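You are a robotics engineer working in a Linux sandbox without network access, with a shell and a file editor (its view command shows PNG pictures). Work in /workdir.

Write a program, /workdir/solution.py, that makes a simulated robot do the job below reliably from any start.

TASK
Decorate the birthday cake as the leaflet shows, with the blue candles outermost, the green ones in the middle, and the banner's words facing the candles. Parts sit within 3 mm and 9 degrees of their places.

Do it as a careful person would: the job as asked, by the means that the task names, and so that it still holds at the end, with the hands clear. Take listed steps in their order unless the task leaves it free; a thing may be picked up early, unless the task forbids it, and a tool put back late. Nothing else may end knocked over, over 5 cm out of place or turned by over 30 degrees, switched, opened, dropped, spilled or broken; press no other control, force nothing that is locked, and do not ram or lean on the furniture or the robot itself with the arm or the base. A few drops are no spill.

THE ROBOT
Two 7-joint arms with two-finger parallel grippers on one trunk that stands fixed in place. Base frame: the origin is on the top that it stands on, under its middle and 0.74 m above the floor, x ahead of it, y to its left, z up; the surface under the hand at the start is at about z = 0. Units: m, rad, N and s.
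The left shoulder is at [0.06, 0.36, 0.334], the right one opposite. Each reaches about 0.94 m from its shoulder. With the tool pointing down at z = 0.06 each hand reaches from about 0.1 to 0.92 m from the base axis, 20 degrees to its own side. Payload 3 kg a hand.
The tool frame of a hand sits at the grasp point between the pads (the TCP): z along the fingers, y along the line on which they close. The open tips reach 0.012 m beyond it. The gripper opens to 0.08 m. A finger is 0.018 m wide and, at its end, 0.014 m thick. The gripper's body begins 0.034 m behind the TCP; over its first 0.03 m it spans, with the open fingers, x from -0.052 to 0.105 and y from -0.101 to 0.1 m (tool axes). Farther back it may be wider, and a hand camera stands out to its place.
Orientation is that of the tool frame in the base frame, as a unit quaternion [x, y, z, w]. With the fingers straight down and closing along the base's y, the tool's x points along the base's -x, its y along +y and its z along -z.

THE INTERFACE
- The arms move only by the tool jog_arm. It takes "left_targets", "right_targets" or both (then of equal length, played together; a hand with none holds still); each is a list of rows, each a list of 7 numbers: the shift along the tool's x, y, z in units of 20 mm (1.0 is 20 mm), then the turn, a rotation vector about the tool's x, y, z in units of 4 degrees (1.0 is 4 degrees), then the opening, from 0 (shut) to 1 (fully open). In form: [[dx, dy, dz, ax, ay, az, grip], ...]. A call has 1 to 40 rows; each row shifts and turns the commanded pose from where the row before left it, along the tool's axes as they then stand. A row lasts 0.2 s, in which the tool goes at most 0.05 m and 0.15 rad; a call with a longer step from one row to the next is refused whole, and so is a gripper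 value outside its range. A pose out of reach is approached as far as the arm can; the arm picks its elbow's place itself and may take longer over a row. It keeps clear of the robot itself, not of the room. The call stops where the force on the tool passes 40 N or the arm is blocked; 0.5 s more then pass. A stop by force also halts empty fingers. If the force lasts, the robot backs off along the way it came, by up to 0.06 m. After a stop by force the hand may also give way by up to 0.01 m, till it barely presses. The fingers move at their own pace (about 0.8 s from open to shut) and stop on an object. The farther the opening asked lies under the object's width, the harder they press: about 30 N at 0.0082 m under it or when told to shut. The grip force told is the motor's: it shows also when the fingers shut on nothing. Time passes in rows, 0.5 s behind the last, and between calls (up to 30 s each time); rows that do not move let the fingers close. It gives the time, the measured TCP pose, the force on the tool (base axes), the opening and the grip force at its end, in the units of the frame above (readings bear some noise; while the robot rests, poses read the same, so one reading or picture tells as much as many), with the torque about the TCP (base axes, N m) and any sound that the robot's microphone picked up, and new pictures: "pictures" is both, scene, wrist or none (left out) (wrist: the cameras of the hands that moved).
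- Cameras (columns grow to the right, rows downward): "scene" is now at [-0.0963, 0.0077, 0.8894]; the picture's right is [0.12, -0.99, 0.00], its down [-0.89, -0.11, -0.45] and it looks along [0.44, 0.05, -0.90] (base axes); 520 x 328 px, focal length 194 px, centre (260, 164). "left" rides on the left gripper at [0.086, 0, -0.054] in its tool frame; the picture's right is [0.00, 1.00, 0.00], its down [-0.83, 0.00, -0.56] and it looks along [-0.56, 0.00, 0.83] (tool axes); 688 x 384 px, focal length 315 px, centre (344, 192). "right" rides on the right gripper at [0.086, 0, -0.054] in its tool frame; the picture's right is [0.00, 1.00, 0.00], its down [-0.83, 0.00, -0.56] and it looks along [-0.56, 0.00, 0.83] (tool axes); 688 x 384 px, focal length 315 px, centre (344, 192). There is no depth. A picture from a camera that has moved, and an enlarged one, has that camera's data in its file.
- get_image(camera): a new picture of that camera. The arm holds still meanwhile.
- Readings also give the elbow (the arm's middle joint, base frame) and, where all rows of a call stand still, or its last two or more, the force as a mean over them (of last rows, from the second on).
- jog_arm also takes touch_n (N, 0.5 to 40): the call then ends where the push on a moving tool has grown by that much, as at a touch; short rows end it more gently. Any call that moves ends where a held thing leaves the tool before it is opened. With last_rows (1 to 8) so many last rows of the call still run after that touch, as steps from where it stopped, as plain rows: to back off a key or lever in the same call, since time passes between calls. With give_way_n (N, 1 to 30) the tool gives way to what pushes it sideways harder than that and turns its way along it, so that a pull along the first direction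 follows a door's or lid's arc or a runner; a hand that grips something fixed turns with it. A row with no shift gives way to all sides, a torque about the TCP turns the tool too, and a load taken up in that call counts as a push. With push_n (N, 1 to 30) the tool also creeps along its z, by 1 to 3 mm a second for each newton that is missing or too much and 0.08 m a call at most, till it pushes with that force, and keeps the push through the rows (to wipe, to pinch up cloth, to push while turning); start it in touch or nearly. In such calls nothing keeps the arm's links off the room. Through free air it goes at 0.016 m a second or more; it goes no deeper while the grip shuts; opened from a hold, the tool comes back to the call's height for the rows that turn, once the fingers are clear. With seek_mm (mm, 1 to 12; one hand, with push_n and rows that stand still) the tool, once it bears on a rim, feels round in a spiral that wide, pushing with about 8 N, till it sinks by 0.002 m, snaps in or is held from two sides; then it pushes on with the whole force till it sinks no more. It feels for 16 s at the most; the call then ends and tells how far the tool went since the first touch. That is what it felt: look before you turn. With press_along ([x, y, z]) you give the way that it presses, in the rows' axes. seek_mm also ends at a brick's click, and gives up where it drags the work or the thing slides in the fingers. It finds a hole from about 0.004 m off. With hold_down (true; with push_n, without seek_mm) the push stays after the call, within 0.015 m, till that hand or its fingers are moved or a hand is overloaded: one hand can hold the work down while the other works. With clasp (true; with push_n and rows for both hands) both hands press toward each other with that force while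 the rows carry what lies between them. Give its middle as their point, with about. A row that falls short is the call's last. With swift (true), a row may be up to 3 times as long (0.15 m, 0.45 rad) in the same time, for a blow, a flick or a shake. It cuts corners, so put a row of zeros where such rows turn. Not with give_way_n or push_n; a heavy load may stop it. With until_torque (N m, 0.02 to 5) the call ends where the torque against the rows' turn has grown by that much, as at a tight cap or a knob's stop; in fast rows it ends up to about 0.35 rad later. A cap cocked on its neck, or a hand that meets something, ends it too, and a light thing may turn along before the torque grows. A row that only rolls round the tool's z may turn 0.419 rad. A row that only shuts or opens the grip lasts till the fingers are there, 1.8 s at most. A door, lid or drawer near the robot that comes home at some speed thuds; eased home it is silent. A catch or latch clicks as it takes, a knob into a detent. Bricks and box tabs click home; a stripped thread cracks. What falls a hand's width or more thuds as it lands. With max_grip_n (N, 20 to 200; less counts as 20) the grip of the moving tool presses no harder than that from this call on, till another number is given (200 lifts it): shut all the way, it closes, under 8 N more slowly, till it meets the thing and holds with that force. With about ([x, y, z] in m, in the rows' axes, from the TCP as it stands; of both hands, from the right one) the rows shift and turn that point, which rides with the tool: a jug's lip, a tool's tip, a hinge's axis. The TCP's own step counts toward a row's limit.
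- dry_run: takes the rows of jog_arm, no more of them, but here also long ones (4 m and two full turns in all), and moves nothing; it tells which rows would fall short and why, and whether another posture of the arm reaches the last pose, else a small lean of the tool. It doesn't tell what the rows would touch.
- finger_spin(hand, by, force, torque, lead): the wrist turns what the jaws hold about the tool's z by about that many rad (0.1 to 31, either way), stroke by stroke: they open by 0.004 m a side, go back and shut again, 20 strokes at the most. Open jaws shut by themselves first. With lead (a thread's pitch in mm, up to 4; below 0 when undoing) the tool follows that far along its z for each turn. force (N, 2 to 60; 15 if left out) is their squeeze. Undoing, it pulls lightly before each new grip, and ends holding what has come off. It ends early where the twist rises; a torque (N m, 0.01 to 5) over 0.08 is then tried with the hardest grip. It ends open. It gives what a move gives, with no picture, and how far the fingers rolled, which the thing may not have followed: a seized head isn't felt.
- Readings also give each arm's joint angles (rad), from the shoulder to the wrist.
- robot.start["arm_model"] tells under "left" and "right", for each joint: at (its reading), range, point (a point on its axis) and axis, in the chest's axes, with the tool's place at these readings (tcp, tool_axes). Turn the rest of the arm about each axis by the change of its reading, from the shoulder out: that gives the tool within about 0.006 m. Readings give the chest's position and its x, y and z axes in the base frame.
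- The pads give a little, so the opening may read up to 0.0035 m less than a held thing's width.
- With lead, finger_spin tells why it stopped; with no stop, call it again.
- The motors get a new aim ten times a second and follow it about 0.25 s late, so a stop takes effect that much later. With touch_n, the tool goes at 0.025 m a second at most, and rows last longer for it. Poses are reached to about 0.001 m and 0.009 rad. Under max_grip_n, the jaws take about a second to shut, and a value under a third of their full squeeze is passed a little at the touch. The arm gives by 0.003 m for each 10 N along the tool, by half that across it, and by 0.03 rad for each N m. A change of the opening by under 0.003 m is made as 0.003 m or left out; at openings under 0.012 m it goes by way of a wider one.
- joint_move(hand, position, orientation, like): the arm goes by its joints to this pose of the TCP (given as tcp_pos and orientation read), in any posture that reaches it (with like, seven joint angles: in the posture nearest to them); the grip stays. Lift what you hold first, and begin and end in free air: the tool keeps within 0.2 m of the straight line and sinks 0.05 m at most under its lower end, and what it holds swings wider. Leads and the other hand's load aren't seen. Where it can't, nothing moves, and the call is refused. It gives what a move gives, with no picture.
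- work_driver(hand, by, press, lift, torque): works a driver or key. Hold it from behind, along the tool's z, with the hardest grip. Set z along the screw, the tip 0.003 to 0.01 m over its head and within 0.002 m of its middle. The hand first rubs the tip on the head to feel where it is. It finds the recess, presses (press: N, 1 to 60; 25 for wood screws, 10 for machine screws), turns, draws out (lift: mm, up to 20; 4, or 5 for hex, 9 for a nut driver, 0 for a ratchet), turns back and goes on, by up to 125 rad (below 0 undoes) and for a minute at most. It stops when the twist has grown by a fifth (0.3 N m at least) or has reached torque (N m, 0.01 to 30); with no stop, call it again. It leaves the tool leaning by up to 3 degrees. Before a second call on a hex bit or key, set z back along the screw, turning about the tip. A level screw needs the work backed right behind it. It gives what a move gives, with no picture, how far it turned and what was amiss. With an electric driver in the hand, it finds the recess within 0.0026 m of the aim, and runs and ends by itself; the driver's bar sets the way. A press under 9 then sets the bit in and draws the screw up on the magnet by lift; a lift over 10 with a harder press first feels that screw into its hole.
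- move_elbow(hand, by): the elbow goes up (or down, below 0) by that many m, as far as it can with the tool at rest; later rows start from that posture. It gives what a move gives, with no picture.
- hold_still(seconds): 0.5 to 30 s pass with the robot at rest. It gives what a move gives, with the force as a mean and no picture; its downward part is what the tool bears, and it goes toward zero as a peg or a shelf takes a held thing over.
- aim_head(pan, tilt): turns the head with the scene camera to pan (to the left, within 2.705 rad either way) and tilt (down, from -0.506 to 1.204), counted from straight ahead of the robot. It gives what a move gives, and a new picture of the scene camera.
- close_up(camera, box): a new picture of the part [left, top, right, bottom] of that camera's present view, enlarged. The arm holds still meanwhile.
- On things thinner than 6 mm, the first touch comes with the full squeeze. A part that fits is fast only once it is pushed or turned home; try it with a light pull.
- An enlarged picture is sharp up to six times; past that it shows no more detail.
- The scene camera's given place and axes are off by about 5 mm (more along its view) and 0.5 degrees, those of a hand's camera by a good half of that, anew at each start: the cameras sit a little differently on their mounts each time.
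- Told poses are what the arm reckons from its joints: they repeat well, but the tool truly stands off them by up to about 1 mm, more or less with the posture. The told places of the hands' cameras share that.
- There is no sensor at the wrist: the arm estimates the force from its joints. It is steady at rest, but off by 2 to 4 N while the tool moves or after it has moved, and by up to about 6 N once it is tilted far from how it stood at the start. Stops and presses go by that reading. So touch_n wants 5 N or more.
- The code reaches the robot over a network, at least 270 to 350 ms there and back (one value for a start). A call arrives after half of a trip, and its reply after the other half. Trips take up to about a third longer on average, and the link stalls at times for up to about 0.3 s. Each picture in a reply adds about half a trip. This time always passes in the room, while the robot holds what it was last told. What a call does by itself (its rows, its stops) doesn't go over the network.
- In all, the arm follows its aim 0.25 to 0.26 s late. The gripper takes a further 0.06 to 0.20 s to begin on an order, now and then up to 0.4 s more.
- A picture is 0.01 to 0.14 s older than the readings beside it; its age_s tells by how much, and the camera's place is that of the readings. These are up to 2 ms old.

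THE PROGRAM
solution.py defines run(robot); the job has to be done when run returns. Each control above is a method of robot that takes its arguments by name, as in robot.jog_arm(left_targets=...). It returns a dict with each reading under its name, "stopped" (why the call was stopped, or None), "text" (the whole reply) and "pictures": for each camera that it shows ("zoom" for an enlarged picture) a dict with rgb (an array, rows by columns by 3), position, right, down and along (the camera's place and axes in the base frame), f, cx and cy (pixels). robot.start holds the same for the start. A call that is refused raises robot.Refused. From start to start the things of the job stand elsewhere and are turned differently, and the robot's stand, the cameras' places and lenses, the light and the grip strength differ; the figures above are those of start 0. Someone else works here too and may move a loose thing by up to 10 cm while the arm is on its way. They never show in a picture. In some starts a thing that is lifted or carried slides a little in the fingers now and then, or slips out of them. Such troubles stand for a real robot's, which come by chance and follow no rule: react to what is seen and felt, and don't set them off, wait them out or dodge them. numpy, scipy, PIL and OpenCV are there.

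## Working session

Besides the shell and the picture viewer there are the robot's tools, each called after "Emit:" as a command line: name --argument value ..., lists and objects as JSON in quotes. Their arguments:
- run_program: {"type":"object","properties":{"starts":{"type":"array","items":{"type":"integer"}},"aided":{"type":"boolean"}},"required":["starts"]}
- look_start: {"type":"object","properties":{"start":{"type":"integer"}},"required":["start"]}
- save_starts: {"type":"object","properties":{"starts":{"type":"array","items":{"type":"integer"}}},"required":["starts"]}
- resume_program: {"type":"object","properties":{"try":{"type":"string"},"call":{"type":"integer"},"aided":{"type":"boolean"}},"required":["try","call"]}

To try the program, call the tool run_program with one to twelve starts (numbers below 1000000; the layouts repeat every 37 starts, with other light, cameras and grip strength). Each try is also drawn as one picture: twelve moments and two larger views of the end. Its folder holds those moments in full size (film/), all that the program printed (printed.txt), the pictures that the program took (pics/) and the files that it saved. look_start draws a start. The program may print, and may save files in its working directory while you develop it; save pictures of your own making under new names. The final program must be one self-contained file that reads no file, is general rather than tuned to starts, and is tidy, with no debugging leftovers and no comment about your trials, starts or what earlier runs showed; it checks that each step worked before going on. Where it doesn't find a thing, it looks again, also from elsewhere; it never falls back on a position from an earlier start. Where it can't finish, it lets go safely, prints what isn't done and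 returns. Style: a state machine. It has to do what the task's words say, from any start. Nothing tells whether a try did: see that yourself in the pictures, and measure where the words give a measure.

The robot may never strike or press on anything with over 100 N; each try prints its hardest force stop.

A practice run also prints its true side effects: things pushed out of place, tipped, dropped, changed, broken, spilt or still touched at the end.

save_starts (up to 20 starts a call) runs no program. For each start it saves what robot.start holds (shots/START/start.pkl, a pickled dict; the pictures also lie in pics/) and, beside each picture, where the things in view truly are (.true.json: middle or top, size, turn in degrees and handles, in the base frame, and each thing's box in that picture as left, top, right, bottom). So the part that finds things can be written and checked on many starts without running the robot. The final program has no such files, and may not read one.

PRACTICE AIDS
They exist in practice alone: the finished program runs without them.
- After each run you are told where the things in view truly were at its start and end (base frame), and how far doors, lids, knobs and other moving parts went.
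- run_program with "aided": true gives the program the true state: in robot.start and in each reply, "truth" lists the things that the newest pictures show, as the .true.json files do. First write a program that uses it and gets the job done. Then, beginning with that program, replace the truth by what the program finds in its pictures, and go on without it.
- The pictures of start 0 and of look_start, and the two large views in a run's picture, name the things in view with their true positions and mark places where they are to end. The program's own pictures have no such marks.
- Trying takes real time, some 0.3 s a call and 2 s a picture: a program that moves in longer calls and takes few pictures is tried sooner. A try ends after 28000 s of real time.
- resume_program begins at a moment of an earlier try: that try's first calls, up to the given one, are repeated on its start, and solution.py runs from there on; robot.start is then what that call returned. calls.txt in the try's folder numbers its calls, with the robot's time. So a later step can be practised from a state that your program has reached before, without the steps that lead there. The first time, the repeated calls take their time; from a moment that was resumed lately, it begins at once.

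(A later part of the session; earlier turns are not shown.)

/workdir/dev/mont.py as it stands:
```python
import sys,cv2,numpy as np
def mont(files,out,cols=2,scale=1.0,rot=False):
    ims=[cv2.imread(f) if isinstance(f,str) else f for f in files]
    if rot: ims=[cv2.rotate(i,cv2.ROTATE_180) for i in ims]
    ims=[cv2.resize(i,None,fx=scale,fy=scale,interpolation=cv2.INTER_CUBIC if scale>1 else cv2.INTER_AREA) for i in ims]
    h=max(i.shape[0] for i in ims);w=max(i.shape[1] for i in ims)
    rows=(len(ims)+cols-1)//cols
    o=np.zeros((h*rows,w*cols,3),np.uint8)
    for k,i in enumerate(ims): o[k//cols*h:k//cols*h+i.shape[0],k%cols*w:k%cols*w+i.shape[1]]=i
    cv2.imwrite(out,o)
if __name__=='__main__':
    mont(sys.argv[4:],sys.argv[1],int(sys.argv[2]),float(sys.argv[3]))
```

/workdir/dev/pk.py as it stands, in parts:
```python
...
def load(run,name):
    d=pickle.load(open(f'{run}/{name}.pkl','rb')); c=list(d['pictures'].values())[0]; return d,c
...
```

```bash
cd /workdir && ls && ls dev src runs && wc -l src/*.py dev/*.py && cat src/a_geom.py src/b_arm.py
```

```text
dev
pics
runs
shots
solution.py
src
start0
v
dev:
_all.py
ba.py
ba13.pkl
ba2.pkl
ba8.pkl
fk0.py
kin.py
lib.py
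meas.py
mont.py
p1.py
p2.py
p3.py
pk.py
probe2.py
probe3.py
probe_lib.py

runs:
002_start1
003_start1
004_start1
005_start13
005_start2
005_start8

src:
a_geom.py
b_arm.py
c_space.py
d_body.py
  136 src/a_geom.py
  107 src/b_arm.py
  247 src/c_space.py
  134 src/d_body.py
  624 dev/_all.py
   57 dev/ba.py
   19 dev/fk0.py
   75 dev/kin.py
   17 dev/lib.py
    7 dev/meas.py
   12 dev/mont.py
   27 dev/p1.py
   47 dev/p2.py
   27 dev/p3.py
   11 dev/pk.py
   29 dev/probe2.py
   44 dev/probe3.py
   39 dev/probe_lib.py
 1659 total
"""Decorates the birthday cake as its leaflet shows.

The order is the leaflet's: roses and posts, banner, stars, candle holders, candles.
Loose parts are picked up by the spike and passed to the other hand, which takes the head.
Each part is lined up with its seat in the cameras of both hands before it is lowered.
Lengths are in metres and angles in radians, in the robot's base frame unless said otherwise.
"""
from dataclasses import dataclass, field

import cv2
import numpy as np
from scipy import ndimage
from scipy.optimize import least_squares
from scipy.spatial.transform import Rotation

MM = 0.001
DEG = np.pi / 180
EX, EY, UP = np.eye(3)
TOOL_DOWN = np.diag([-1.0, 1.0, -1.0])


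class Trouble(Exception):
    """A step did not work; the state machine decides how to go on."""


# ---------------------------------------------------------------- geometry

def dot(a, b):
    return np.sum(a * b, axis=-1)


def norm(v):
    return np.sqrt(dot(v, v))


def unit(v):
    v = np.asarray(v, float)
    return v / np.maximum(norm(v), 1e-12)[..., None]


def angle_between(a, b):
    return np.arccos(np.clip(dot(unit(a), unit(b)), -1, 1))


def wrap(angle):
    return (angle + np.pi) % (2 * np.pi) - np.pi


def rotation(vector):
    vector = np.asarray(vector, float)
    return Rotation.from_rotvec(vector.reshape(-1, 3)).as_matrix().reshape(vector.shape + (3,))


def turn(axis, angle):
    return rotation(np.asarray(angle, float)[..., None] * axis)


def rotation_vector(matrix):
    return Rotation.from_matrix(matrix.reshape(-1, 3, 3)).as_rotvec().reshape(matrix.shape[:-1])


def swing(a, b):
    """The smallest rotation that takes direction a to direction b."""
    axis = np.cross(a, b)
    axis = np.where(norm(axis)[..., None] < 1e-9, np.cross(a, [0.6, 0.48, 0.64]), axis)
    return turn(unit(axis), angle_between(a, b))


def grid(*axes):
    return [a.ravel() for a in np.meshgrid(*axes, indexing="ij")]


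def circle(count):
    return np.arange(count) * 2 * np.pi / count


def heading(angle):
    return np.stack([np.cos(angle), np.sin(angle), np.zeros_like(angle)], -1)


class Pose:
    """One rigid pose, or an array of them."""

    def __init__(self, p=(0, 0, 0), R=np.eye(3)):
        p, R = np.asarray(p, float), np.asarray(R, float)
        shape = np.broadcast_shapes(p.shape[:-1], R.shape[:-2])
        self.p = np.array(np.broadcast_to(p, shape + (3,)))
        self.R = np.array(np.broadcast_to(R, shape + (3, 3)))

    x = property(lambda self: self.R[..., 0])
    y = property(lambda self: self.R[..., 1])
    z = property(lambda self: self.R[..., 2])
    yaw = property(lambda self: np.arctan2(self.R[..., 1, 0], self.R[..., 0, 0]))

    def __getitem__(self, index):
        return Pose(self.p[index], self.R[index])

    def __matmul__(self, other):
        return Pose(self.p + (self.R @ other.p[..., None])[..., 0], self.R @ other.R)

    def inverse(self):
        back = np.swapaxes(self.R, -1, -2)
        return Pose(-(back @ self.p[..., None])[..., 0], back)

    def shifted(self, by):
        return Pose(self.p + by, self.R)

    def to_world(self, points):
        return points @ np.swapaxes(self.R, -1, -2) + self.p[..., None, :]

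    def to_local(self, points):
        return (points - self.p[..., None, :]) @ self.R

    def at(self, *point):
        return self.p + self.R @ np.array(point, float)

    def gap_to(self, other):
        """The distance and the angle between two poses."""
        cosine = (np.sum(self.R * other.R, axis=(-1, -2)) - 1) / 2
        return norm(self.p - other.p), np.arccos(np.clip(cosine, -1, 1))

    def toward(self, other, share):
        share = np.asarray(share, float)[..., None]
        spin = rotation_vector(other.R @ self.R.T)
        return Pose(self.p + share * (other.p - self.p), rotation(share * spin) @ self.R)


def flat_pose(x, y, yaw):
    return Pose(np.stack([x, y, np.zeros_like(x)], -1), turn(UP, yaw))


def join(poses):
    return Pose(np.concatenate([a.p.reshape(-1, 3) for a in poses]),
                np.concatenate([a.R.reshape(-1, 3, 3) for a in poses]))


# ---------------------------------------------------------------- the arms

HANDS = ("left", "right")
OTHER = {"left": "right", "right": "left"}
SIDE = {"left": 1.0, "right": -1.0}
SHOULDER = {hand: np.array([0.06, 0.36 * SIDE[hand], 0.334]) for hand in HANDS}
LINKS = ((0, 0, 0), (0, 0, -1), (0, 0.316, 1), (0.0825, 0, 1),
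         (-0.0825, 0.384, -1), (0, 0, 1), (0.088, 0, 1))  # offset, length, quarter twists
WRIST_TO_TOOL = 0.207
JOINT_LOW = np.array([-2.862, -1.727, -2.862, 0.105, -2.862, -0.575, -3.647])
JOINT_HIGH = np.array([2.862, 1.727, 2.862, 3.036, 2.862, 3.124, 2.076])
FULL_OPENING = 0.08


def link_poses(hand, q):
    """The frames of the seven links and of the tool, along the last array axis."""
    mirror = -SIDE[hand]
    angles = q * np.array([mirror, 1, mirror, -1, mirror, -1, mirror]) + np.pi * (np.arange(7) == 5)
    x, y, z, p = (np.broadcast_to(v, q.shape[:-1] + (3,)) for v in (EX, EY, UP, SHOULDER[hand]))
    places, axes = [], []
    for i, (offset, length, twist) in enumerate(LINKS):
        if twist:
            y, z = twist * z, -twist * y
        p = p + offset * x + length * z
        c, s = np.cos(angles[..., i, None]), np.sin(angles[..., i, None])
        x, y = c * x + s * y, c * y - s * x
        places.append(p)
        axes.append(np.stack([x, y, z], -1))
    places.append(p + WRIST_TO_TOOL * z)
    axes.append(np.stack([-x, -y, z], -1))
    return Pose(np.stack(places, -2), np.stack(axes, -3))


def tool_pose(hand, q):
    links = link_poses(hand, q)
    return Pose(links.p[..., 7, :], links.R[..., 7, :, :])


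def elbow_swivel(hand, q):
    """How far the elbow is swung from its highest place, about the shoulder-wrist line."""
    links = link_poses(hand, q)
    line, elbow = unit(links.p[..., 4, :] - SHOULDER[hand]), links.p[..., 3, :] - SHOULDER[hand]
    top = unit(UP - line[..., 2:] * line)
    return np.arctan2(dot(elbow, np.cross(line, top)), dot(elbow, top))


def natural_wrist(hand, tool):
    """The flange's place from the shoulder, and the usual direction of the last link's offset."""
    flange = tool.p - WRIST_TO_TOOL * tool.z - SHOULDER[hand]
    lean = unit(flange) - 0.7 * UP
    return flange, unit(lean - dot(lean, tool.z)[..., None] * tool.z)


def twist_of(hand, q):
    """The arm's free motion as one number: the elbow's swivel plus the wrist's turn round the tool."""
    links, tool = link_poses(hand, q), tool_pose(hand, q)
    _, usual = natural_wrist(hand, tool)
    offset = links.x[..., 5, :]
    return elbow_swivel(hand, q) + np.arctan2(dot(offset, np.cross(usual, tool.z)), dot(offset, usual))


def joints_for(hand, tool, twist):
    """Inverse kinematics for a given twist (see twist_of); NaN where the pose is out of reach."""
    flange, usual = natural_wrist(hand, tool)
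    z7, sideways = tool.z, np.cross(usual, tool.z)
    upper, lower = np.hypot(0.316, 0.0825), np.hypot(0.384, 0.0825)
    twist = np.asarray(twist, float)[..., None] + 0 * flange[..., :1]
    spin, before = 0.3 * twist, None
    for _ in range(9):
        x6 = np.cos(spin) * usual + np.sin(spin) * sideways
        wrist = flange - 0.088 * x6
        reach = norm(wrist)[..., None]
        line = wrist / reach
        top = unit(UP - line[..., 2:] * line)
        out = np.cos(twist - spin) * top + np.sin(twist - spin) * np.cross(line, top)
        cosine = np.clip((upper ** 2 + reach ** 2 - lower ** 2) / (2 * upper * reach), -1, 1)
        elbow = cosine * line + np.sqrt(1 - cosine ** 2) * out
        z4, z6 = np.cross(line, out), np.cross(z7, x6)
        forearm = unit(wrist - upper * elbow)
        z5 = (0.384 * forearm - 0.0825 * np.cross(z4, forearm)) / lower
        skew = dot(z5, z6)[..., None]
        slope = 1.5 if before is None else (skew - before[1]) / (spin - before[0] + 1e-12)
        before = spin, skew
        spin = spin - np.clip(skew / np.maximum(slope, 0.2), -0.5, 0.5)
    z3 = (0.316 * elbow + 0.0825 * np.cross(z4, elbow)) / upper
    x3 = np.cross(z3, z4)
    q1, q2 = np.arctan2(z3[..., 1], z3[..., 0]), np.arccos(np.clip(z3[..., 2], -1, 1))
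    z2 = heading(q1 + np.pi / 2)
    q3 = np.arctan2(dot(x3, z2), dot(x3, np.cross(z2, z3)))
    flip = np.abs(q3) > np.pi / 2
    q1, q2, q3 = wrap(q1 + flip * np.pi), np.where(flip, -q2, q2), wrap(q3 + flip * np.pi)
    q4 = np.arctan2(dot(z5, x3), dot(z5, z3)) % (2 * np.pi)
    q5 = np.arctan2(dot(z6, np.cross(z5, z4)), dot(z6, z4))
    q6 = np.arctan2(dot(z5, x6), dot(z5, z7))
    mirror = -SIDE[hand]
    q7 = wrap(mirror * np.arctan2(-dot(tool.x, z6), -dot(tool.x, x6)) + np.pi / 4) - np.pi / 4
    q = np.stack([mirror * q1, q2, mirror * q3, q4, mirror * q5, q6, q7], -1)
    failed = (np.abs(skew[..., 0]) > 1e-3) | (reach[..., 0] > upper + lower - 0.004)
    return np.where(failed[..., None], np.nan, q)


def joint_room(q):
    """The distance to the nearest joint limit or stretched posture; negative when out of reach."""
    room = np.minimum(q - JOINT_LOW, JOINT_HIGH - q).min(-1)
    return np.nan_to_num(np.minimum(room, q[..., 3] - 0.6), nan=-1.0)
```

```bash
cd /workdir && cat src/c_space.py src/d_body.py
```

```text
# ---------------------------------------------------------------- free space

# Balls round the links: link, centre in the link's frame, radius.
ARM_BALLS = np.array([
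    (0, 0, -.08, 0, .065), (0, 0, -.03, 0, .065), (0, 0, 0, -.12, .065), (0, 0, 0, -.18, .065),
    (1, 0, 0, .03, .065), (1, 0, 0, .08, .065), (1, 0, -.12, 0, .065), (1, 0, -.17, 0, .065),
    (2, 0, 0, -.06, .06), (2, 0, 0, -.1, .065), (2, .08, .06, 0, .06), (2, .08, .02, 0, .06),
    (3, 0, 0, .02, .06), (3, 0, 0, .06, .06), (3, -.08, .095, 0, .065), (3, -.08, .06, 0, .06),
    (4, 0, 0, -.22, .065), (4, 0, .05, -.18, .055), (4, 0, .08, -.13, .04), (4, 0, .09, -.08, .04),
    (4, 0, .035, 0, .06), (4, 0, .08, 0, .06),
    (5, 0, 0, 0, .058), (5, .085, .035, 0, .055), (5, .085, -.01, 0, .055), (5, .04, .01, 0, .055)])
# Boxes round the hand without its fingers: lower and upper corner in the tool's frame.
HAND_BOXES = MM * np.array([
    ((-22, -103, -58), (22, 103, -31)), ((-33, -105, -112), (33, 105, -58)),
    ((-55, -19, -84), (-28, 19, -43)), ((67, -16, -86), (108, 16, -47)),
    ((25, -8, -99), (72, 8, -64)), ((-48, -48, -170), (48, 48, -108)),
    ((-26, -103, -152), (26, 103, -110))])


def hand_boxes(opening):
    g = opening / 2 / MM
    finger = MM * np.array([((-9, g, -6), (9, g + 14.5, 8)), ((-6, g, 8), (6, g + 14.5, 12)),
                            ((-10.5, g + 6, -34), (10.5, g + 26, -12))])
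    twin = finger.copy()
    twin[:, :, 1] = -finger[:, ::-1, 1]
    return np.concatenate([finger, twin, HAND_BOXES])


def box_distance(points, low, high):
    beyond = np.maximum(low - points, points - high)
    x, y, z = beyond[..., 0], beyond[..., 1], beyond[..., 2]
    outside = np.sqrt(np.maximum(x, 0) ** 2 + np.maximum(y, 0) ** 2 + np.maximum(z, 0) ** 2)
    return outside + np.minimum(np.maximum(np.maximum(x, y), z), 0)


def hand_distance(points, opening):
    """From points in the tool's frame to the hand."""
    return np.min([box_distance(points, *box) for box in hand_boxes(opening)], axis=0)


def box_edges(boxes, step):
    """Points along the edges of boxes."""
    points = []
    for low, high in boxes:
        counts = np.ceil((high - low) / step).astype(int) + 1
        lattice = np.stack(grid(*map(np.linspace, low, high, counts)), -1)
        points.append(lattice[(np.isclose(lattice, low) | np.isclose(lattice, high)).sum(1) >= 2])
    return np.concatenate(points)


HAND_EDGES = box_edges(HAND_BOXES, 0.035)


def hand_points(opening):
    return np.concatenate([box_edges(hand_boxes(opening)[:6], 0.03), HAND_EDGES])


def arm_balls(hand, q):
    links = link_poses(hand, q)
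    index = ARM_BALLS[:, 0].astype(int)
    return links.p[..., index, :] + (links.R[..., index, :, :] @ ARM_BALLS[:, 1:4, None])[..., 0]


def with_radius(points, radius):
    return np.column_stack([points, np.broadcast_to(radius, len(points))])


def moved_balls(pose, balls):
    return with_radius(pose.to_world(balls[:, :3]), balls[:, 3])


NO_BALLS = np.zeros((0, 4))


@dataclass
class Space:
    """What one arm has to keep clear of."""
    low: np.ndarray  # the free room's corners
    high: np.ndarray
    drums: list = field(default_factory=list)  # x, y, radius and top of upright cylinders
    boxes: list = field(default_factory=list)  # pose, lower and upper corner
    balls: np.ndarray = field(default_factory=NO_BALLS.copy)

    def with_arm(self, hand, q, opening, load=NO_BALLS):
        tool = tool_pose(hand, q)
        balls = [self.balls, with_radius(arm_balls(hand, q), ARM_BALLS[:, 4] + 0.01),
                 with_radius(tool.to_world(hand_points(opening)), 0), moved_balls(tool, load)]
        boxes = self.boxes + [(tool, *box) for box in hand_boxes(opening)]
        return Space(self.low, self.high, self.drums, boxes, np.concatenate(balls))

    def solid_distance(self, points):
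        distance = np.minimum(points - self.low, self.high - points).min(-1)
        for x, y, radius, top in self.drums:
            side = np.hypot(points[..., 0] - x, points[..., 1] - y) - radius
            over = points[..., 2] - top
            outside = np.hypot(np.maximum(side, 0), np.maximum(over, 0))
            distance = np.minimum(distance, outside + np.minimum(np.maximum(side, over), 0))
        for pose, low, high in self.boxes:
            near = norm(points - pose.at(*(low + high) / 2)) < norm(high - low) / 2 + 0.11
            local = (points[near] - pose.p) @ pose.R
            distance[near] = np.minimum(distance[near], box_distance(local, low, high))
        return distance

    def distance(self, points):
        distance = self.solid_distance(points)
        if len(self.balls):
            centres = self.balls[:, :3]
            square = dot(points, points)[..., None] - 2 * points @ centres.T + dot(centres, centres)
            to_balls = np.sqrt(np.maximum(square, 0)) - self.balls[:, 3]
            distance = np.minimum(distance, to_balls.min(-1))
        return distance

    def hand_clearance(self, tools, opening, load=NO_BALLS):
        """For an array of tool poses; clearances above 4 cm are not told apart."""
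        clearance = np.minimum(self.solid_distance(tools.to_world(hand_points(opening))).min(-1), 0.04)
        local = tools.to_local(self.balls[:, :3])
        radius = np.broadcast_to(self.balls[:, 3], local.shape[:-1])
        near = norm(local + 0.07 * UP) < 0.18 + radius
        to_balls = np.ones(near.shape)
        to_balls[near] = hand_distance(local[near], opening) - radius[near]
        clearance = np.minimum(clearance, to_balls.min(-1, initial=1))
        if len(load):
            carried = self.distance(tools.to_world(load[:, :3])) - load[:, 3]
            clearance = np.minimum(clearance, carried.min(-1))
        return clearance

    def arm_clearance(self, hand, q, opening):
        """For an array of postures: the links against the room, and the hand against its own arm."""
        balls, radius = arm_balls(hand, q), ARM_BALLS[:, 4]
        clearance = (self.distance(balls[:, 6:]) - radius[6:] - 0.005).min(-1)
        own = hand_distance(tool_pose(hand, q).to_local(balls[:, :20]), opening) - radius[:20]
        wrist = norm(balls[:, :8, None] - balls[:, None, 20:]) - radius[:8, None] - radius[20:]
        return np.minimum(clearance, np.minimum(own.min(-1), wrist.min((-1, -2))))

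    def clearance(self, hand, q, opening, load=NO_BALLS):
        return np.minimum(self.hand_clearance(tool_pose(hand, q), opening, load),
                          self.arm_clearance(hand, q, opening))


# ---------------------------------------------------------------- planning

TWISTS = DEG * np.arange(-100, 101, 20)
JOINT_ROOM = 0.07
TRAVEL_CLEARANCE = 0.02


@dataclass
class Posture:
    """One candidate of a search, with the joint angles at each of its stations."""
    index: int
    q: np.ndarray
    cost: float


def postures(space, hand, stations, opening, cost=0.0, near=None, twists=TWISTS,
             load=NO_BALLS, least=0.3 * MM, most=12):
    """The cheapest candidates that the arm can take through all stations with one twist.

    Each station is an array of tool poses, with one entry for each candidate.
    """
    count = len(stations[0].p)
    index, twist = grid(np.arange(count), np.asarray(twists))
    cost = np.broadcast_to(cost, count)[index]
    q, room = np.zeros((len(index), 0, 7)), np.ones(len(index))
    for station in stations:
        q = np.concatenate([q, joints_for(hand, station[index], twist)[:, None]], 1)
        room = np.minimum(room, joint_room(q[:, -1]))
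        keep = (room > JOINT_ROOM) & (np.abs(q[:, -1, 3:] - q[:, 0, 3:]).max(-1) < 1.3)
        index, twist, cost, q, room = index[keep], twist[keep], cost[keep], q[keep], room[keep]
    cost = cost + 12 * np.maximum(0.3 - room, 0) ** 2
    cost = cost + 0.5 * elbow_swivel(hand, q[:, 0]) ** 2 + 0.1 * q[:, 0, 4] ** 2
    if near is not None:
        cost = cost + 0.15 * np.abs(q[:, 0] - near).max(-1)
    clearance = np.full(count, np.nan)
    found = {}
    order = np.argsort(cost)
    for start in range(0, len(order), 120):
        batch = order[start:start + 120]
        if len(found) >= most and cost[batch[0]] > min(p.cost for p in found.values()):
            break
        fresh = np.unique(index[batch][np.isnan(clearance[index[batch]])])
        if len(fresh):
            clearance[fresh] = np.min([space.hand_clearance(station[fresh], opening, load)
                                       for station in stations], axis=0)
        batch = batch[clearance[index[batch]] > least]
        if not len(batch):
            continue
        arm = space.arm_clearance(hand, q[batch].reshape(-1, 7), opening).reshape(len(batch), -1).min(-1)
        for i, arm_gap in zip(batch, arm):
            tightness = max(1 - clearance[index[i]] / 0.012, 0) ** 2 + max(1 - arm_gap / 0.04, 0) ** 2
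            best = found.get(index[i])
            if arm_gap > 0.005 and (best is None or cost[i] + tightness < best.cost):
                found[index[i]] = Posture(index[i], q[i], cost[i] + tightness)
    return sorted(found.values(), key=lambda posture: posture.cost)[:most]


def find_route(space, hand, start, goal, opening, load, rng):
    """Postures that lead from start to goal in straight joint moves, or None."""
    ends = np.array([start, goal])
    end_tools = tool_pose(hand, ends)
    end_gaps = space.clearance(hand, ends, opening, load)

    def is_clear(q):
        tools = tool_pose(hand, q)
        away = np.array([norm(tools.p - p) for p in end_tools.p])
        need = np.minimum((end_gaps[:, None] - MM + 0.1 * away).min(0), TRAVEL_CLEARANCE)
        return space.clearance(hand, q, opening, load) >= need

    def is_open(a, b):
        q = np.linspace(a, b, 3 + int(np.abs((b - a) * [2, 2, 2, 2, 1, 1, 0.5]).max() / 0.05))
        path = tool_pose(hand, q).p
        chord = np.linspace(path[0], path[-1], len(path))
        if norm(path - chord).max() > 0.16 or path[:, 2].min() < chord[:, 2].min() - 0.035:
            return False
        return is_clear(q[::5]).all() and is_clear(q).all()

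    if is_open(start, goal):
        return [goal]
    count = 90
    share = np.clip(rng.uniform(-0.3, 1.3, count), 0, 1)
    between = start + share[:, None] * (goal - start)
    spread = np.linspace(0.02, 0.2, count)[:, None]
    lifted = tool_pose(hand, between).shifted(spread * (rng.normal(size=(count, 3)) * 0.6 + UP))
    vias = joints_for(hand, lifted, twist_of(hand, between) * rng.uniform(0.3, 1.2, count))
    shaken = between + rng.normal(size=(count, 7)) * spread * 2.5
    vias = np.concatenate([vias, shaken])
    vias = vias[joint_room(vias) > JOINT_ROOM]
    vias = vias[is_clear(vias)] if len(vias) else vias
    vias = sorted(vias, key=lambda q: norm(q - start) + norm(q - goal))
    from_start, to_goal = [], []
    for via in vias[:70]:
        first, second = is_open(start, via), is_open(via, goal)
        if first and second:
            return [via, goal]
        if first or second:
            (from_start if first else to_goal).append(via)
    pairs = [(a, b) for a in from_start for b in to_goal]
    pairs.sort(key=lambda pair: norm(pair[0] - start) + norm(pair[1] - pair[0]) + norm(goal - pair[1]))
    for a, b in pairs[:60]:
        if is_open(a, b):
            return [a, b, goal]
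        middle = (a + b) / 2
        if is_open(a, middle) and is_open(middle, b):
            return [a, middle, b, goal]
    return None


# ---------------------------------------------------------------- cameras and motion

CAMERA_MOUNT = Pose((0.086, 0, -0.054), np.array([[0, -0.8267, -0.5627], [1, 0, 0], [0, -0.5627, 0.8267]]))
HAND_FOCAL, HAND_WIDTH, HAND_HEIGHT = 314.8, 688, 384


class View:
    """A picture with the camera that took it."""

    def __init__(self, pose, f, centre, rgb=None):
        self.pose, self.f, self.centre, self.rgb = pose, f, np.asarray(centre, float), rgb

    def project(self, points):
        local = (points - self.pose.p) @ self.pose.R
        return self.centre + self.f * local[..., :2] / np.maximum(local[..., 2:], 1e-3)

    def rays(self, pixels):
        flat = (np.asarray(pixels, float) - self.centre) / self.f
        return unit(np.concatenate([flat, np.ones_like(flat[..., :1])], -1) @ self.pose.R.T)

    def on_level(self, pixels, height):
        """Where the rays through pixels meet a level plane."""
        rays = self.rays(pixels)
        return self.pose.p + rays * ((height - self.pose.p[2]) / np.minimum(rays[..., 2], -1e-3))[..., None]

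    def scale_at(self, point):
        """Pixels to the metre."""
        return self.f / max((point - self.pose.p) @ self.pose.z, 0.02)

    def contains(self, pixels, border=0):
        size = np.array(self.rgb.shape[1::-1])
        return ((pixels >= border) & (pixels <= size - 1 - border)).all(-1)


def told_pose(picture):
    axes = np.stack([picture["right"], picture["down"], picture["along"]], -1)
    return Pose(picture["position"], Rotation.from_matrix(axes).as_matrix())


def as_list(values):
    return [float(v) for v in values]


class Body:
    """The robot's controls, and what is known of its state."""

    def __init__(self, robot):
        self.robot = robot
        self.tool, self.q, self.opening, self.force = {}, {}, {}, {}
        self.read(robot.start)
        self.aim = dict(self.tool)  # the commanded poses
        self.grip = dict(self.opening)  # the commanded openings
        self.mount_error = {name: Pose() for name in HANDS + ("scene",)}

    def read(self, reply):
        for hand in HANDS:
            if hand + "_tcp_pos" in reply:
                axes = Rotation.from_quat(reply[hand + "_orientation"]).as_matrix()
                self.tool[hand] = Pose(reply[hand + "_tcp_pos"], axes)
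                self.q[hand] = np.array(reply[hand + "_joint angles"])
                self.opening[hand] = reply[hand + "_opening"]
                self.force[hand] = np.array(reply[hand + "_contact_force"])

    def jog(self, hand, *targets, speed=0.2, opening=None, **options):
        """Moves along straight lines through the targets. Returns why it stopped early, or None."""
        if opening is not None:
            self.grip[hand] = opening
        grip = float(np.clip(self.grip[hand] / FULL_OPENING, 0, 1))
        poses = [self.aim[hand]]
        for target in targets or poses[:1]:
            distance, angle = poses[-1].gap_to(target)
            count = int(max(distance / min(0.2 * speed, 0.048), angle / 0.12)) + 1
            line = poses[-1].toward(target, np.arange(1, count + 1) / count)
            poses += [line[i] for i in range(count)]
        steps = [a.inverse() @ b for a, b in zip(poses, poses[1:])]
        rows = [as_list([*s.p / 0.02, *rotation_vector(s.R) / (4 * DEG), grip]) for s in steps]
        for first in range(0, len(rows), 40):
            reply = self.robot.jog_arm(**{hand + "_targets": rows[first:first + 40]}, **options)
            self.read(reply)
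            self.aim[hand] = poses[min(first + 40, len(rows))]
            if reply["stopped"]:
                self.aim[hand] = self.tool[hand]
                return reply["stopped"]
        return None

    def joint_move(self, hand, q):
        target = tool_pose(hand, q)
        try:
            reply = self.robot.joint_move(hand=hand, position=as_list(target.p), like=as_list(q),
                                          orientation=as_list(Rotation.from_matrix(target.R).as_quat()))
        except self.robot.Refused as refusal:
            raise Trouble(f"the {hand} arm refused a move: {refusal}") from refusal
        self.read(reply)
        self.aim[hand] = self.tool[hand] if reply["stopped"] else target
        if reply["stopped"]:
            raise Trouble(f"the {hand} arm was stopped on its way: {reply['stopped']}")

    def view_from(self, camera, picture):
        centre = np.array([picture["cx"], picture["cy"]]) - 0.5
        return View(told_pose(picture) @ self.mount_error[camera], picture["f"], centre, picture["rgb"])

    def hand_view(self, hand):
        """The hand's camera as it stands, without a picture."""
        pose = self.tool[hand] @ CAMERA_MOUNT @ self.mount_error[hand]
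        return View(pose, HAND_FOCAL, (HAND_WIDTH / 2, HAND_HEIGHT / 2))

    def picture(self, camera, box=None):
        if box is None:
            return self.view_from(camera, self.robot.get_image(camera=camera)["pictures"][camera])
        reply = self.robot.close_up(camera=camera, box=[int(round(v)) for v in box])
        return self.view_from(camera, reply["pictures"]["zoom"])

    def close_up(self, hand, points, margin):
        """An enlarged picture of the hand's camera that takes in the points and a margin round them."""
        view, size = self.hand_view(hand), np.array([HAND_WIDTH, HAND_HEIGHT])
        points = np.atleast_2d(points)
        pixels = view.project(points)
        low, high = pixels.min(0), pixels.max(0)
        share = ((high - low + 2 * margin * view.scale_at(points.mean(0))) / size).max()
        half = np.clip(share, 1 / 6, 1) * size / 2
        middle = np.clip((low + high) / 2, half, size - half)
        return self.picture(hand, [*(middle - half), *(middle + half)])


def view_poses(target, eyes, rng, spread=0.7):
    """Tool poses that put the hand's camera at the eyes, with the target somewhere in its clear field."""
    count = len(eyes)
    ray = unit(np.stack([rng.uniform(-0.9, 0.9, count) * spread, rng.uniform(-0.6, 0.3, count) * spread,
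                         np.ones(count)], -1))
    sight = unit(target - eyes)
    axes = turn(sight, rng.uniform(-np.pi, np.pi, count)) @ swing(ray, sight)
    return Pose(eyes, axes) @ CAMERA_MOUNT.inverse()
```

```bash
cd /workdir && cat dev/lib.py dev/probe3.py dev/p3.py dev/ba.py
```

```text
import glob,os
_src=''.join(open(f).read() for f in sorted(glob.glob('/workdir/src/*.py')))
open('/workdir/dev/_all.py','w').write(_src)
exec(compile(_src,'/workdir/dev/_all.py','exec'))
import pickle,json,time
np.set_printoptions(suppress=True,linewidth=170,precision=4)
import sys; sys.path.insert(0,'/workdir/dev')
from mont import mont
def recs(run,tag=None):
    out=[]
    for f in sorted(glob.glob(run+'/rec*.pkl')):
        d=pickle.load(open(f,'rb')); d['file']=f
        if tag is None or d['tag']==tag or (tag.endswith('*') and d['tag'].startswith(tag[:-1])): out.append(d)
    return out
def rview(d,err=None):
    p=d['picture']; return View(told_pose(p)@(err or Pose()),p['f'],np.array([p['cx'],p['cy']])-.5,p['rgb'])
def bgr(rgb,g=1.0): return np.clip(rgb[:,:,::-1]*g,0,255).astype(np.uint8).copy()
import pickle,time
class Rec:
    """records every picture with the arm state"""
    def __init__(s,body):
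        s.b=body; s.n=0; s.tag=''
        orig=body.view_from
        def vf(camera,picture):
            d=dict(camera=camera,picture=dict(picture),tag=s.tag,aim={h:(body.aim[h].p,body.aim[h].R) for h in HANDS},tool={h:(body.tool[h].p,body.tool[h].R) for h in HANDS},q=dict(body.q),opening=dict(body.opening))
            pickle.dump(d,open(f'rec{s.n:03d}.pkl','wb')); s.n+=1
            return orig(camera,picture)
        body.view_from=vf
def truth_space(things):
    T={t['name']:t for t in things}
    P=lambda t:flat_pose(t['centre'][0],t['centre'][1],t['yaw']*DEG)
    st=T['candle stand']; c=T['birthday cake']['centre']
    sp=Space(np.array([-.5,min(st['centre'][1]-.25,-.52),0]),np.array([.735,1.2,1.2]))
    sp.drums+=[(c[0],c[1],.106,.096),(c[0],c[1],.126,.02),(0.06,.36,.09,.3),(0.06,-.36,.09,.3),(-.1,0,.07,1.)]
    sp.boxes+=[(P(st),np.array([-.095,-.09,0]),np.array([.095,.09,.16]))]
    lf=P(T['cake leaflet'])@Pose((0,-.0965,0),turn(EX,-36*DEG))
    sp.boxes+=[(lf,np.array([-.21,0,0]),np.array([.21,.1,.33]))]
    sp.boxes+=[(Pose((0,c[1]+.5,0)),np.array([0.15,0,0]),np.array([.5,1,.12])),(Pose((0,c[1]+.6,0)),np.array([0.5,0,0]),np.array([.8,1,.27]))]
    return sp
rng=np.random.default_rng(0)
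def goto(b,sp,h,poses,cost=0.,least=.015,load=NO_BALLS,stations=()):
    o=OTHER[h]; s=sp.with_arm(o,b.q[o],b.opening[o]); t=time.time()
    for p in postures(s,h,[poses,*stations],b.opening[h],cost,b.q[h],least=least,most=5,load=load):
        r=find_route(s,h,b.q[h],p.q[0],b.opening[h],load,rng)
        if r:
            t1=time.time()
            try:
                for q in r: b.joint_move(h,q)
            except Trouble as e: print('TROUBLE',e); return None
            print(h,'goto',np.round(b.aim[h].p,3),'n',len(r),'plan %.1f move %.1f'%(t1-t,time.time()-t1),'dq %.2f'%np.abs(b.q[h]-r[-1]).max(),'err',np.round((b.tool[h].p-b.aim[h].p)*1000,1),np.round(b.tool[h].gap_to(b.aim[h])[1]/DEG,2))
            return p
    print(h,'no way'); return None
def look(b,sp,h,X,d,dist,yaw=None,spread=.5,jit=.1):
    n=300
    eyes=X+unit(unit(np.array(d))+jit*rng.normal(size=(n,3)))*dist
    T=view_poses(X,eyes,rng,spread)
    cost=angle_between(T.z,-UP)**2*.5+(0 if yaw is None else wrap(T.yaw-yaw)**2)
    return goto(b,sp,h,T,cost)
def home(b,sp,h):
    x,y,a=grid([.38,.42,.46],[.36,.42,.5],[0.])
    return goto(b,sp,h,Pose(np.stack([x,y*SIDE[h],0*x+.42],-1),TOOL_DOWN),cost=-y)
def run(robot):
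    t0=time.time()
    b=Body(robot); rec=Rec(b)
    things={t['name']:t for t in robot.start['truth']}
    for h in HANDS: b.jog(h,b.aim[h].shifted(UP*(.42-b.aim[h].p[2])))
    for t in robot.get_image(camera='scene')['truth']: things.setdefault(t['name'],t)
    sp=truth_space(things.values()); C=np.array([*things['birthday cake']['centre'][:2],.085])
    for h in HANDS[::-1]:
        home(b,sp,h)
        rec.tag='fingers'; b.picture(h); b.picture(h,[140,260,260,384]); b.picture(h,[430,260,550,384])
    rec.tag='scene'; b.picture('scene')
    for h in HANDS:
        for i in range(9):
            az=i*2.4; el=.12+.06*i
            if look(b,sp,h,C,[np.cos(az)*el,np.sin(az)*el,1],[.24,.3,.27][i%3],yaw=np.pi+(i-4)*.55*SIDE[h]):
                rec.tag='cal'; b.close_up(h,C,.10)
        if h=='left':
            for dy in (0.05,0.35):
                for x in (.25,.5):
                    X=np.array([x,C[1]+dy+.1,0])
                    if look(b,sp,h,X,[0,0,1],.42,spread=.2): rec.tag='survey'; b.picture(h)
        else:
            X=np.array(things['candle stand']['centre'])
            for d in ([0,0,1],[-.7,.4,1],[-.4,1,.8]):
                if look(b,sp,h,X,d,.28,spread=.4): rec.tag='stand'; b.close_up(h,[X,X+UP*.13],.1)
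        home(b,sp,h)
    print('real',time.time()-t0,'wall',time.time())
import sys; sys.path.insert(0,'/workdir/dev')
from lib import *
PAT=np.array([(-.06,.045),(.06,.045),(-.034,.007),(.034,.007),(0,-.015)]+[(.07*np.sin(a*DEG),-.07*np.cos(a*DEG)) for a in (-78,-46.8,-15.6,15.6,46.8,78)])
def dark_spots(v,size):
    g=v.rgb.astype(np.float32).mean(2); k=int(size*2.5)|1
    bg=cv2.morphologyEx(cv2.GaussianBlur(g,(0,0),1),cv2.MORPH_CLOSE,cv2.getStructuringElement(cv2.MORPH_ELLIPSE,(k,k)))
    r=g/bg; n,lab,st,cen=cv2.connectedComponentsWithStats((r<.5).astype(np.uint8)); out=[]
    for i in range(1,n):
        if not .25*size**2<st[i,4]<2*size**2: continue
        m=cv2.dilate((lab==i).astype(np.uint8),np.ones((5,5),np.uint8))>0
        w=np.clip((.75-r[m])/.5,0,1); yy,xx=np.nonzero(m); out.append((w@xx/w.sum(),w@yy/w.sum(),np.sqrt(w.sum()*4/np.pi)))
    return np.array(out)
def data(run,cake):
    obs=[]
    for d in recs(run,'cal'):
        v=rview(d); C=flat_pose(cake[0],cake[1],cake[2]*DEG)
        X=C.to_world(np.c_[PAT,np.full(11,.085)])
        s=dark_spots(v,.0055*v.scale_at(X[4])); P=v.on_level(s[:,:2],.085)
        D=norm(P[None]-X[:,None]); j=D.argmin(1); ok=D.min(1)<.013
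        off=np.median(P[j[ok]]-X[ok],0); D=norm(P[None]-off-X[:,None]); j=D.argmin(1); ok=D.min(1)<.006
        obs.append((d,np.nonzero(ok)[0],s[j[ok],:2]))
    return obs
def base(d,mode):
    h=d['camera']
    if mode=='cam': return told_pose(d['picture'])
    if mode=='fk': return tool_pose(h,d['q'][h])@CAMERA_MOUNT
    return Pose(*d[mode][h])@CAMERA_MOUNT
def solve(obs,cake,mode,free_f=False,perview=0):
    def un(x):
        E={h:Pose(x[i*6:i*6+3],rotation(x[i*6+3:i*6+6])) for i,h in enumerate(HANDS)}
        return E,x[12:14],x[14:47].reshape(11,3)
    def res(x):
        E,fs,X=un(x); r=[]
        for k,(d,i,uv) in enumerate(obs):
            h=d['camera']; v=rview(d); v.pose=base(d,mode)@E[h]
            if perview: v.pose=v.pose@Pose(x[47+6*k:50+6*k],rotation(x[50+6*k:53+6*k]))
            v.f*=1+fs[HANDS.index(h)]
            r.append(((v.project(X[i])-uv)/v.scale_at(X[4])*1000).ravel())
        r.append(fs*(1 if free_f else 1e5))
        if perview: r.append((x[47:].reshape(-1,6)/([.0004]*3+[.001]*3)*.05).ravel())
        return np.concatenate(r)
    C=flat_pose(cake[0],cake[1],cake[2]*DEG)
    x0=np.r_[np.zeros(14),C.to_world(np.c_[PAT,np.full(11,.085)]).ravel(),np.zeros(6*len(obs)*perview)]
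    s=least_squares(res,x0,x_scale=1e-3,loss='soft_l1',f_scale=.5)
    n=sum(2*len(o[1]) for o in obs)
    return s.x,np.sqrt(np.mean(s.fun[:n]**2))
if __name__=='__main__':
  for st,cake in ((2,(.291,-.04,176)),(8,(.336,-.157,-84)),(13,(.365,-.099,-99))):
    obs=data(f'runs/005_start{st}',cake); print(st,[len(o[1]) for o in obs])
    for mode,ff,pv in (('cam',0,0),('tool',0,0),('aim',0,0),('fk',0,0),('cam',1,0),('cam',0,1),('cam',1,1)):
        x,r=solve(obs,cake,mode,ff,pv)
        print(mode,ff,pv,'rms %.3f'%r,np.round(x[:3]*1e3,1),np.round(x[3:6]/DEG,2),np.round(x[6:9]*1e3,1),np.round(x[9:12]/DEG,2),np.round(x[12:14],4),'z',x[16:47:3].mean().round(4))
    X=x[14:47].reshape(11,3); ex=unit(X[1]-X[0]); ex[2]=0; ey=np.cross(UP,ex); L=np.c_[X@ex,X@ey]; L-=[L[:,0].mean(),L[0,1]-.045]
    print(np.round(L*1e3,1).tolist()); pickle.dump(x,open(f'dev/ba{st}.pkl','wb'))
    if st==2:
        d=recs(f'runs/005_start{st}','cal')[0]
        print(d['tool'],d['aim'])
```

View /workdir/start0/pics/000_scene.png

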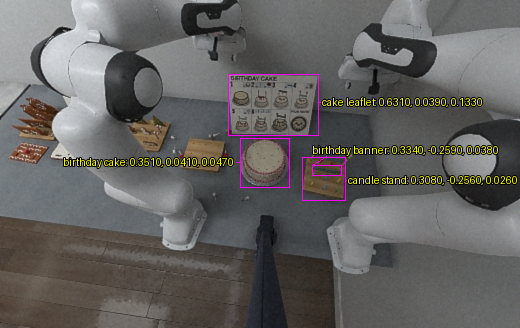

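```bash
cd /workdir && ls v shots/0 shots/0/pics runs/005_start2 | head -150; python3 -c "
import json
for t in json.load(open('shots/0/pics/000_scene.true.json'))[:40] if isinstance(json.load(open('shots/0/pics/000_scene.true.json')),list) else json.load(open('shots/0/pics/000_scene.true.json')).items(): print(t)
"
```

```text
runs/005_start2:
calls.txt
film
film.png
pics
printed.txt
rec000.pkl
rec001.pkl
rec002.pkl
rec003.pkl
rec004.pkl
rec005.pkl
rec006.pkl
rec007.pkl
rec008.pkl
rec009.pkl
rec010.pkl
rec011.pkl
rec012.pkl
rec013.pkl
rec014.pkl
rec015.pkl
rec016.pkl
rec017.pkl
rec018.pkl
rec019.pkl
rec020.pkl
rec021.pkl
rec022.pkl
rec023.pkl
rec024.pkl
rec025.pkl
rec026.pkl
rec027.pkl
rec028.pkl
rec029.pkl
rec030.pkl
rec031.pkl
solution.py

shots/0:
pics
start.pkl

shots/0/pics:
000_left.json
000_left.png
000_left.true.json
000_right.json
000_right.png
000_right.true.json
000_scene.json
000_scene.png
000_scene.true.json

v:
a.png
b.png
c.png
('time_s', 0.0)
('things', [{'name': 'birthday cake', 'centre': [0.351, 0.041, 0.047], 'size': [0.25, 0.25, 0.094], 'yaw': -91.0, 'tilt': 0, 'foot_top_z': [0.0, 0.094], 'box': [240, 138, 289, 187]}, {'name': 'birthday banner', 'centre': [0.334, -0.259, 0.038], 'size': [0.134, 0.014, 0.028], 'yaw': -97.0, 'tilt': 0, 'foot_top_z': [0.024, 0.052], 'box': [312, 165, 341, 175]}, {'name': 'cake leaflet', 'centre': [0.631, 0.039, 0.133], 'size': [0.42, 0.193, 0.265], 'yaw': -85.0, 'tilt': 0, 'foot_top_z': [0.0, 0.265], 'box': [228, 74, 318, 135]}, {'name': 'candle stand', 'centre': [0.308, -0.256, 0.026], 'size': [0.19, 0.18, 0.051], 'yaw': -97.0, 'tilt': 0, 'foot_top_z': [0.0, 0.051], 'box': [302, 157, 345, 200]}])
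```

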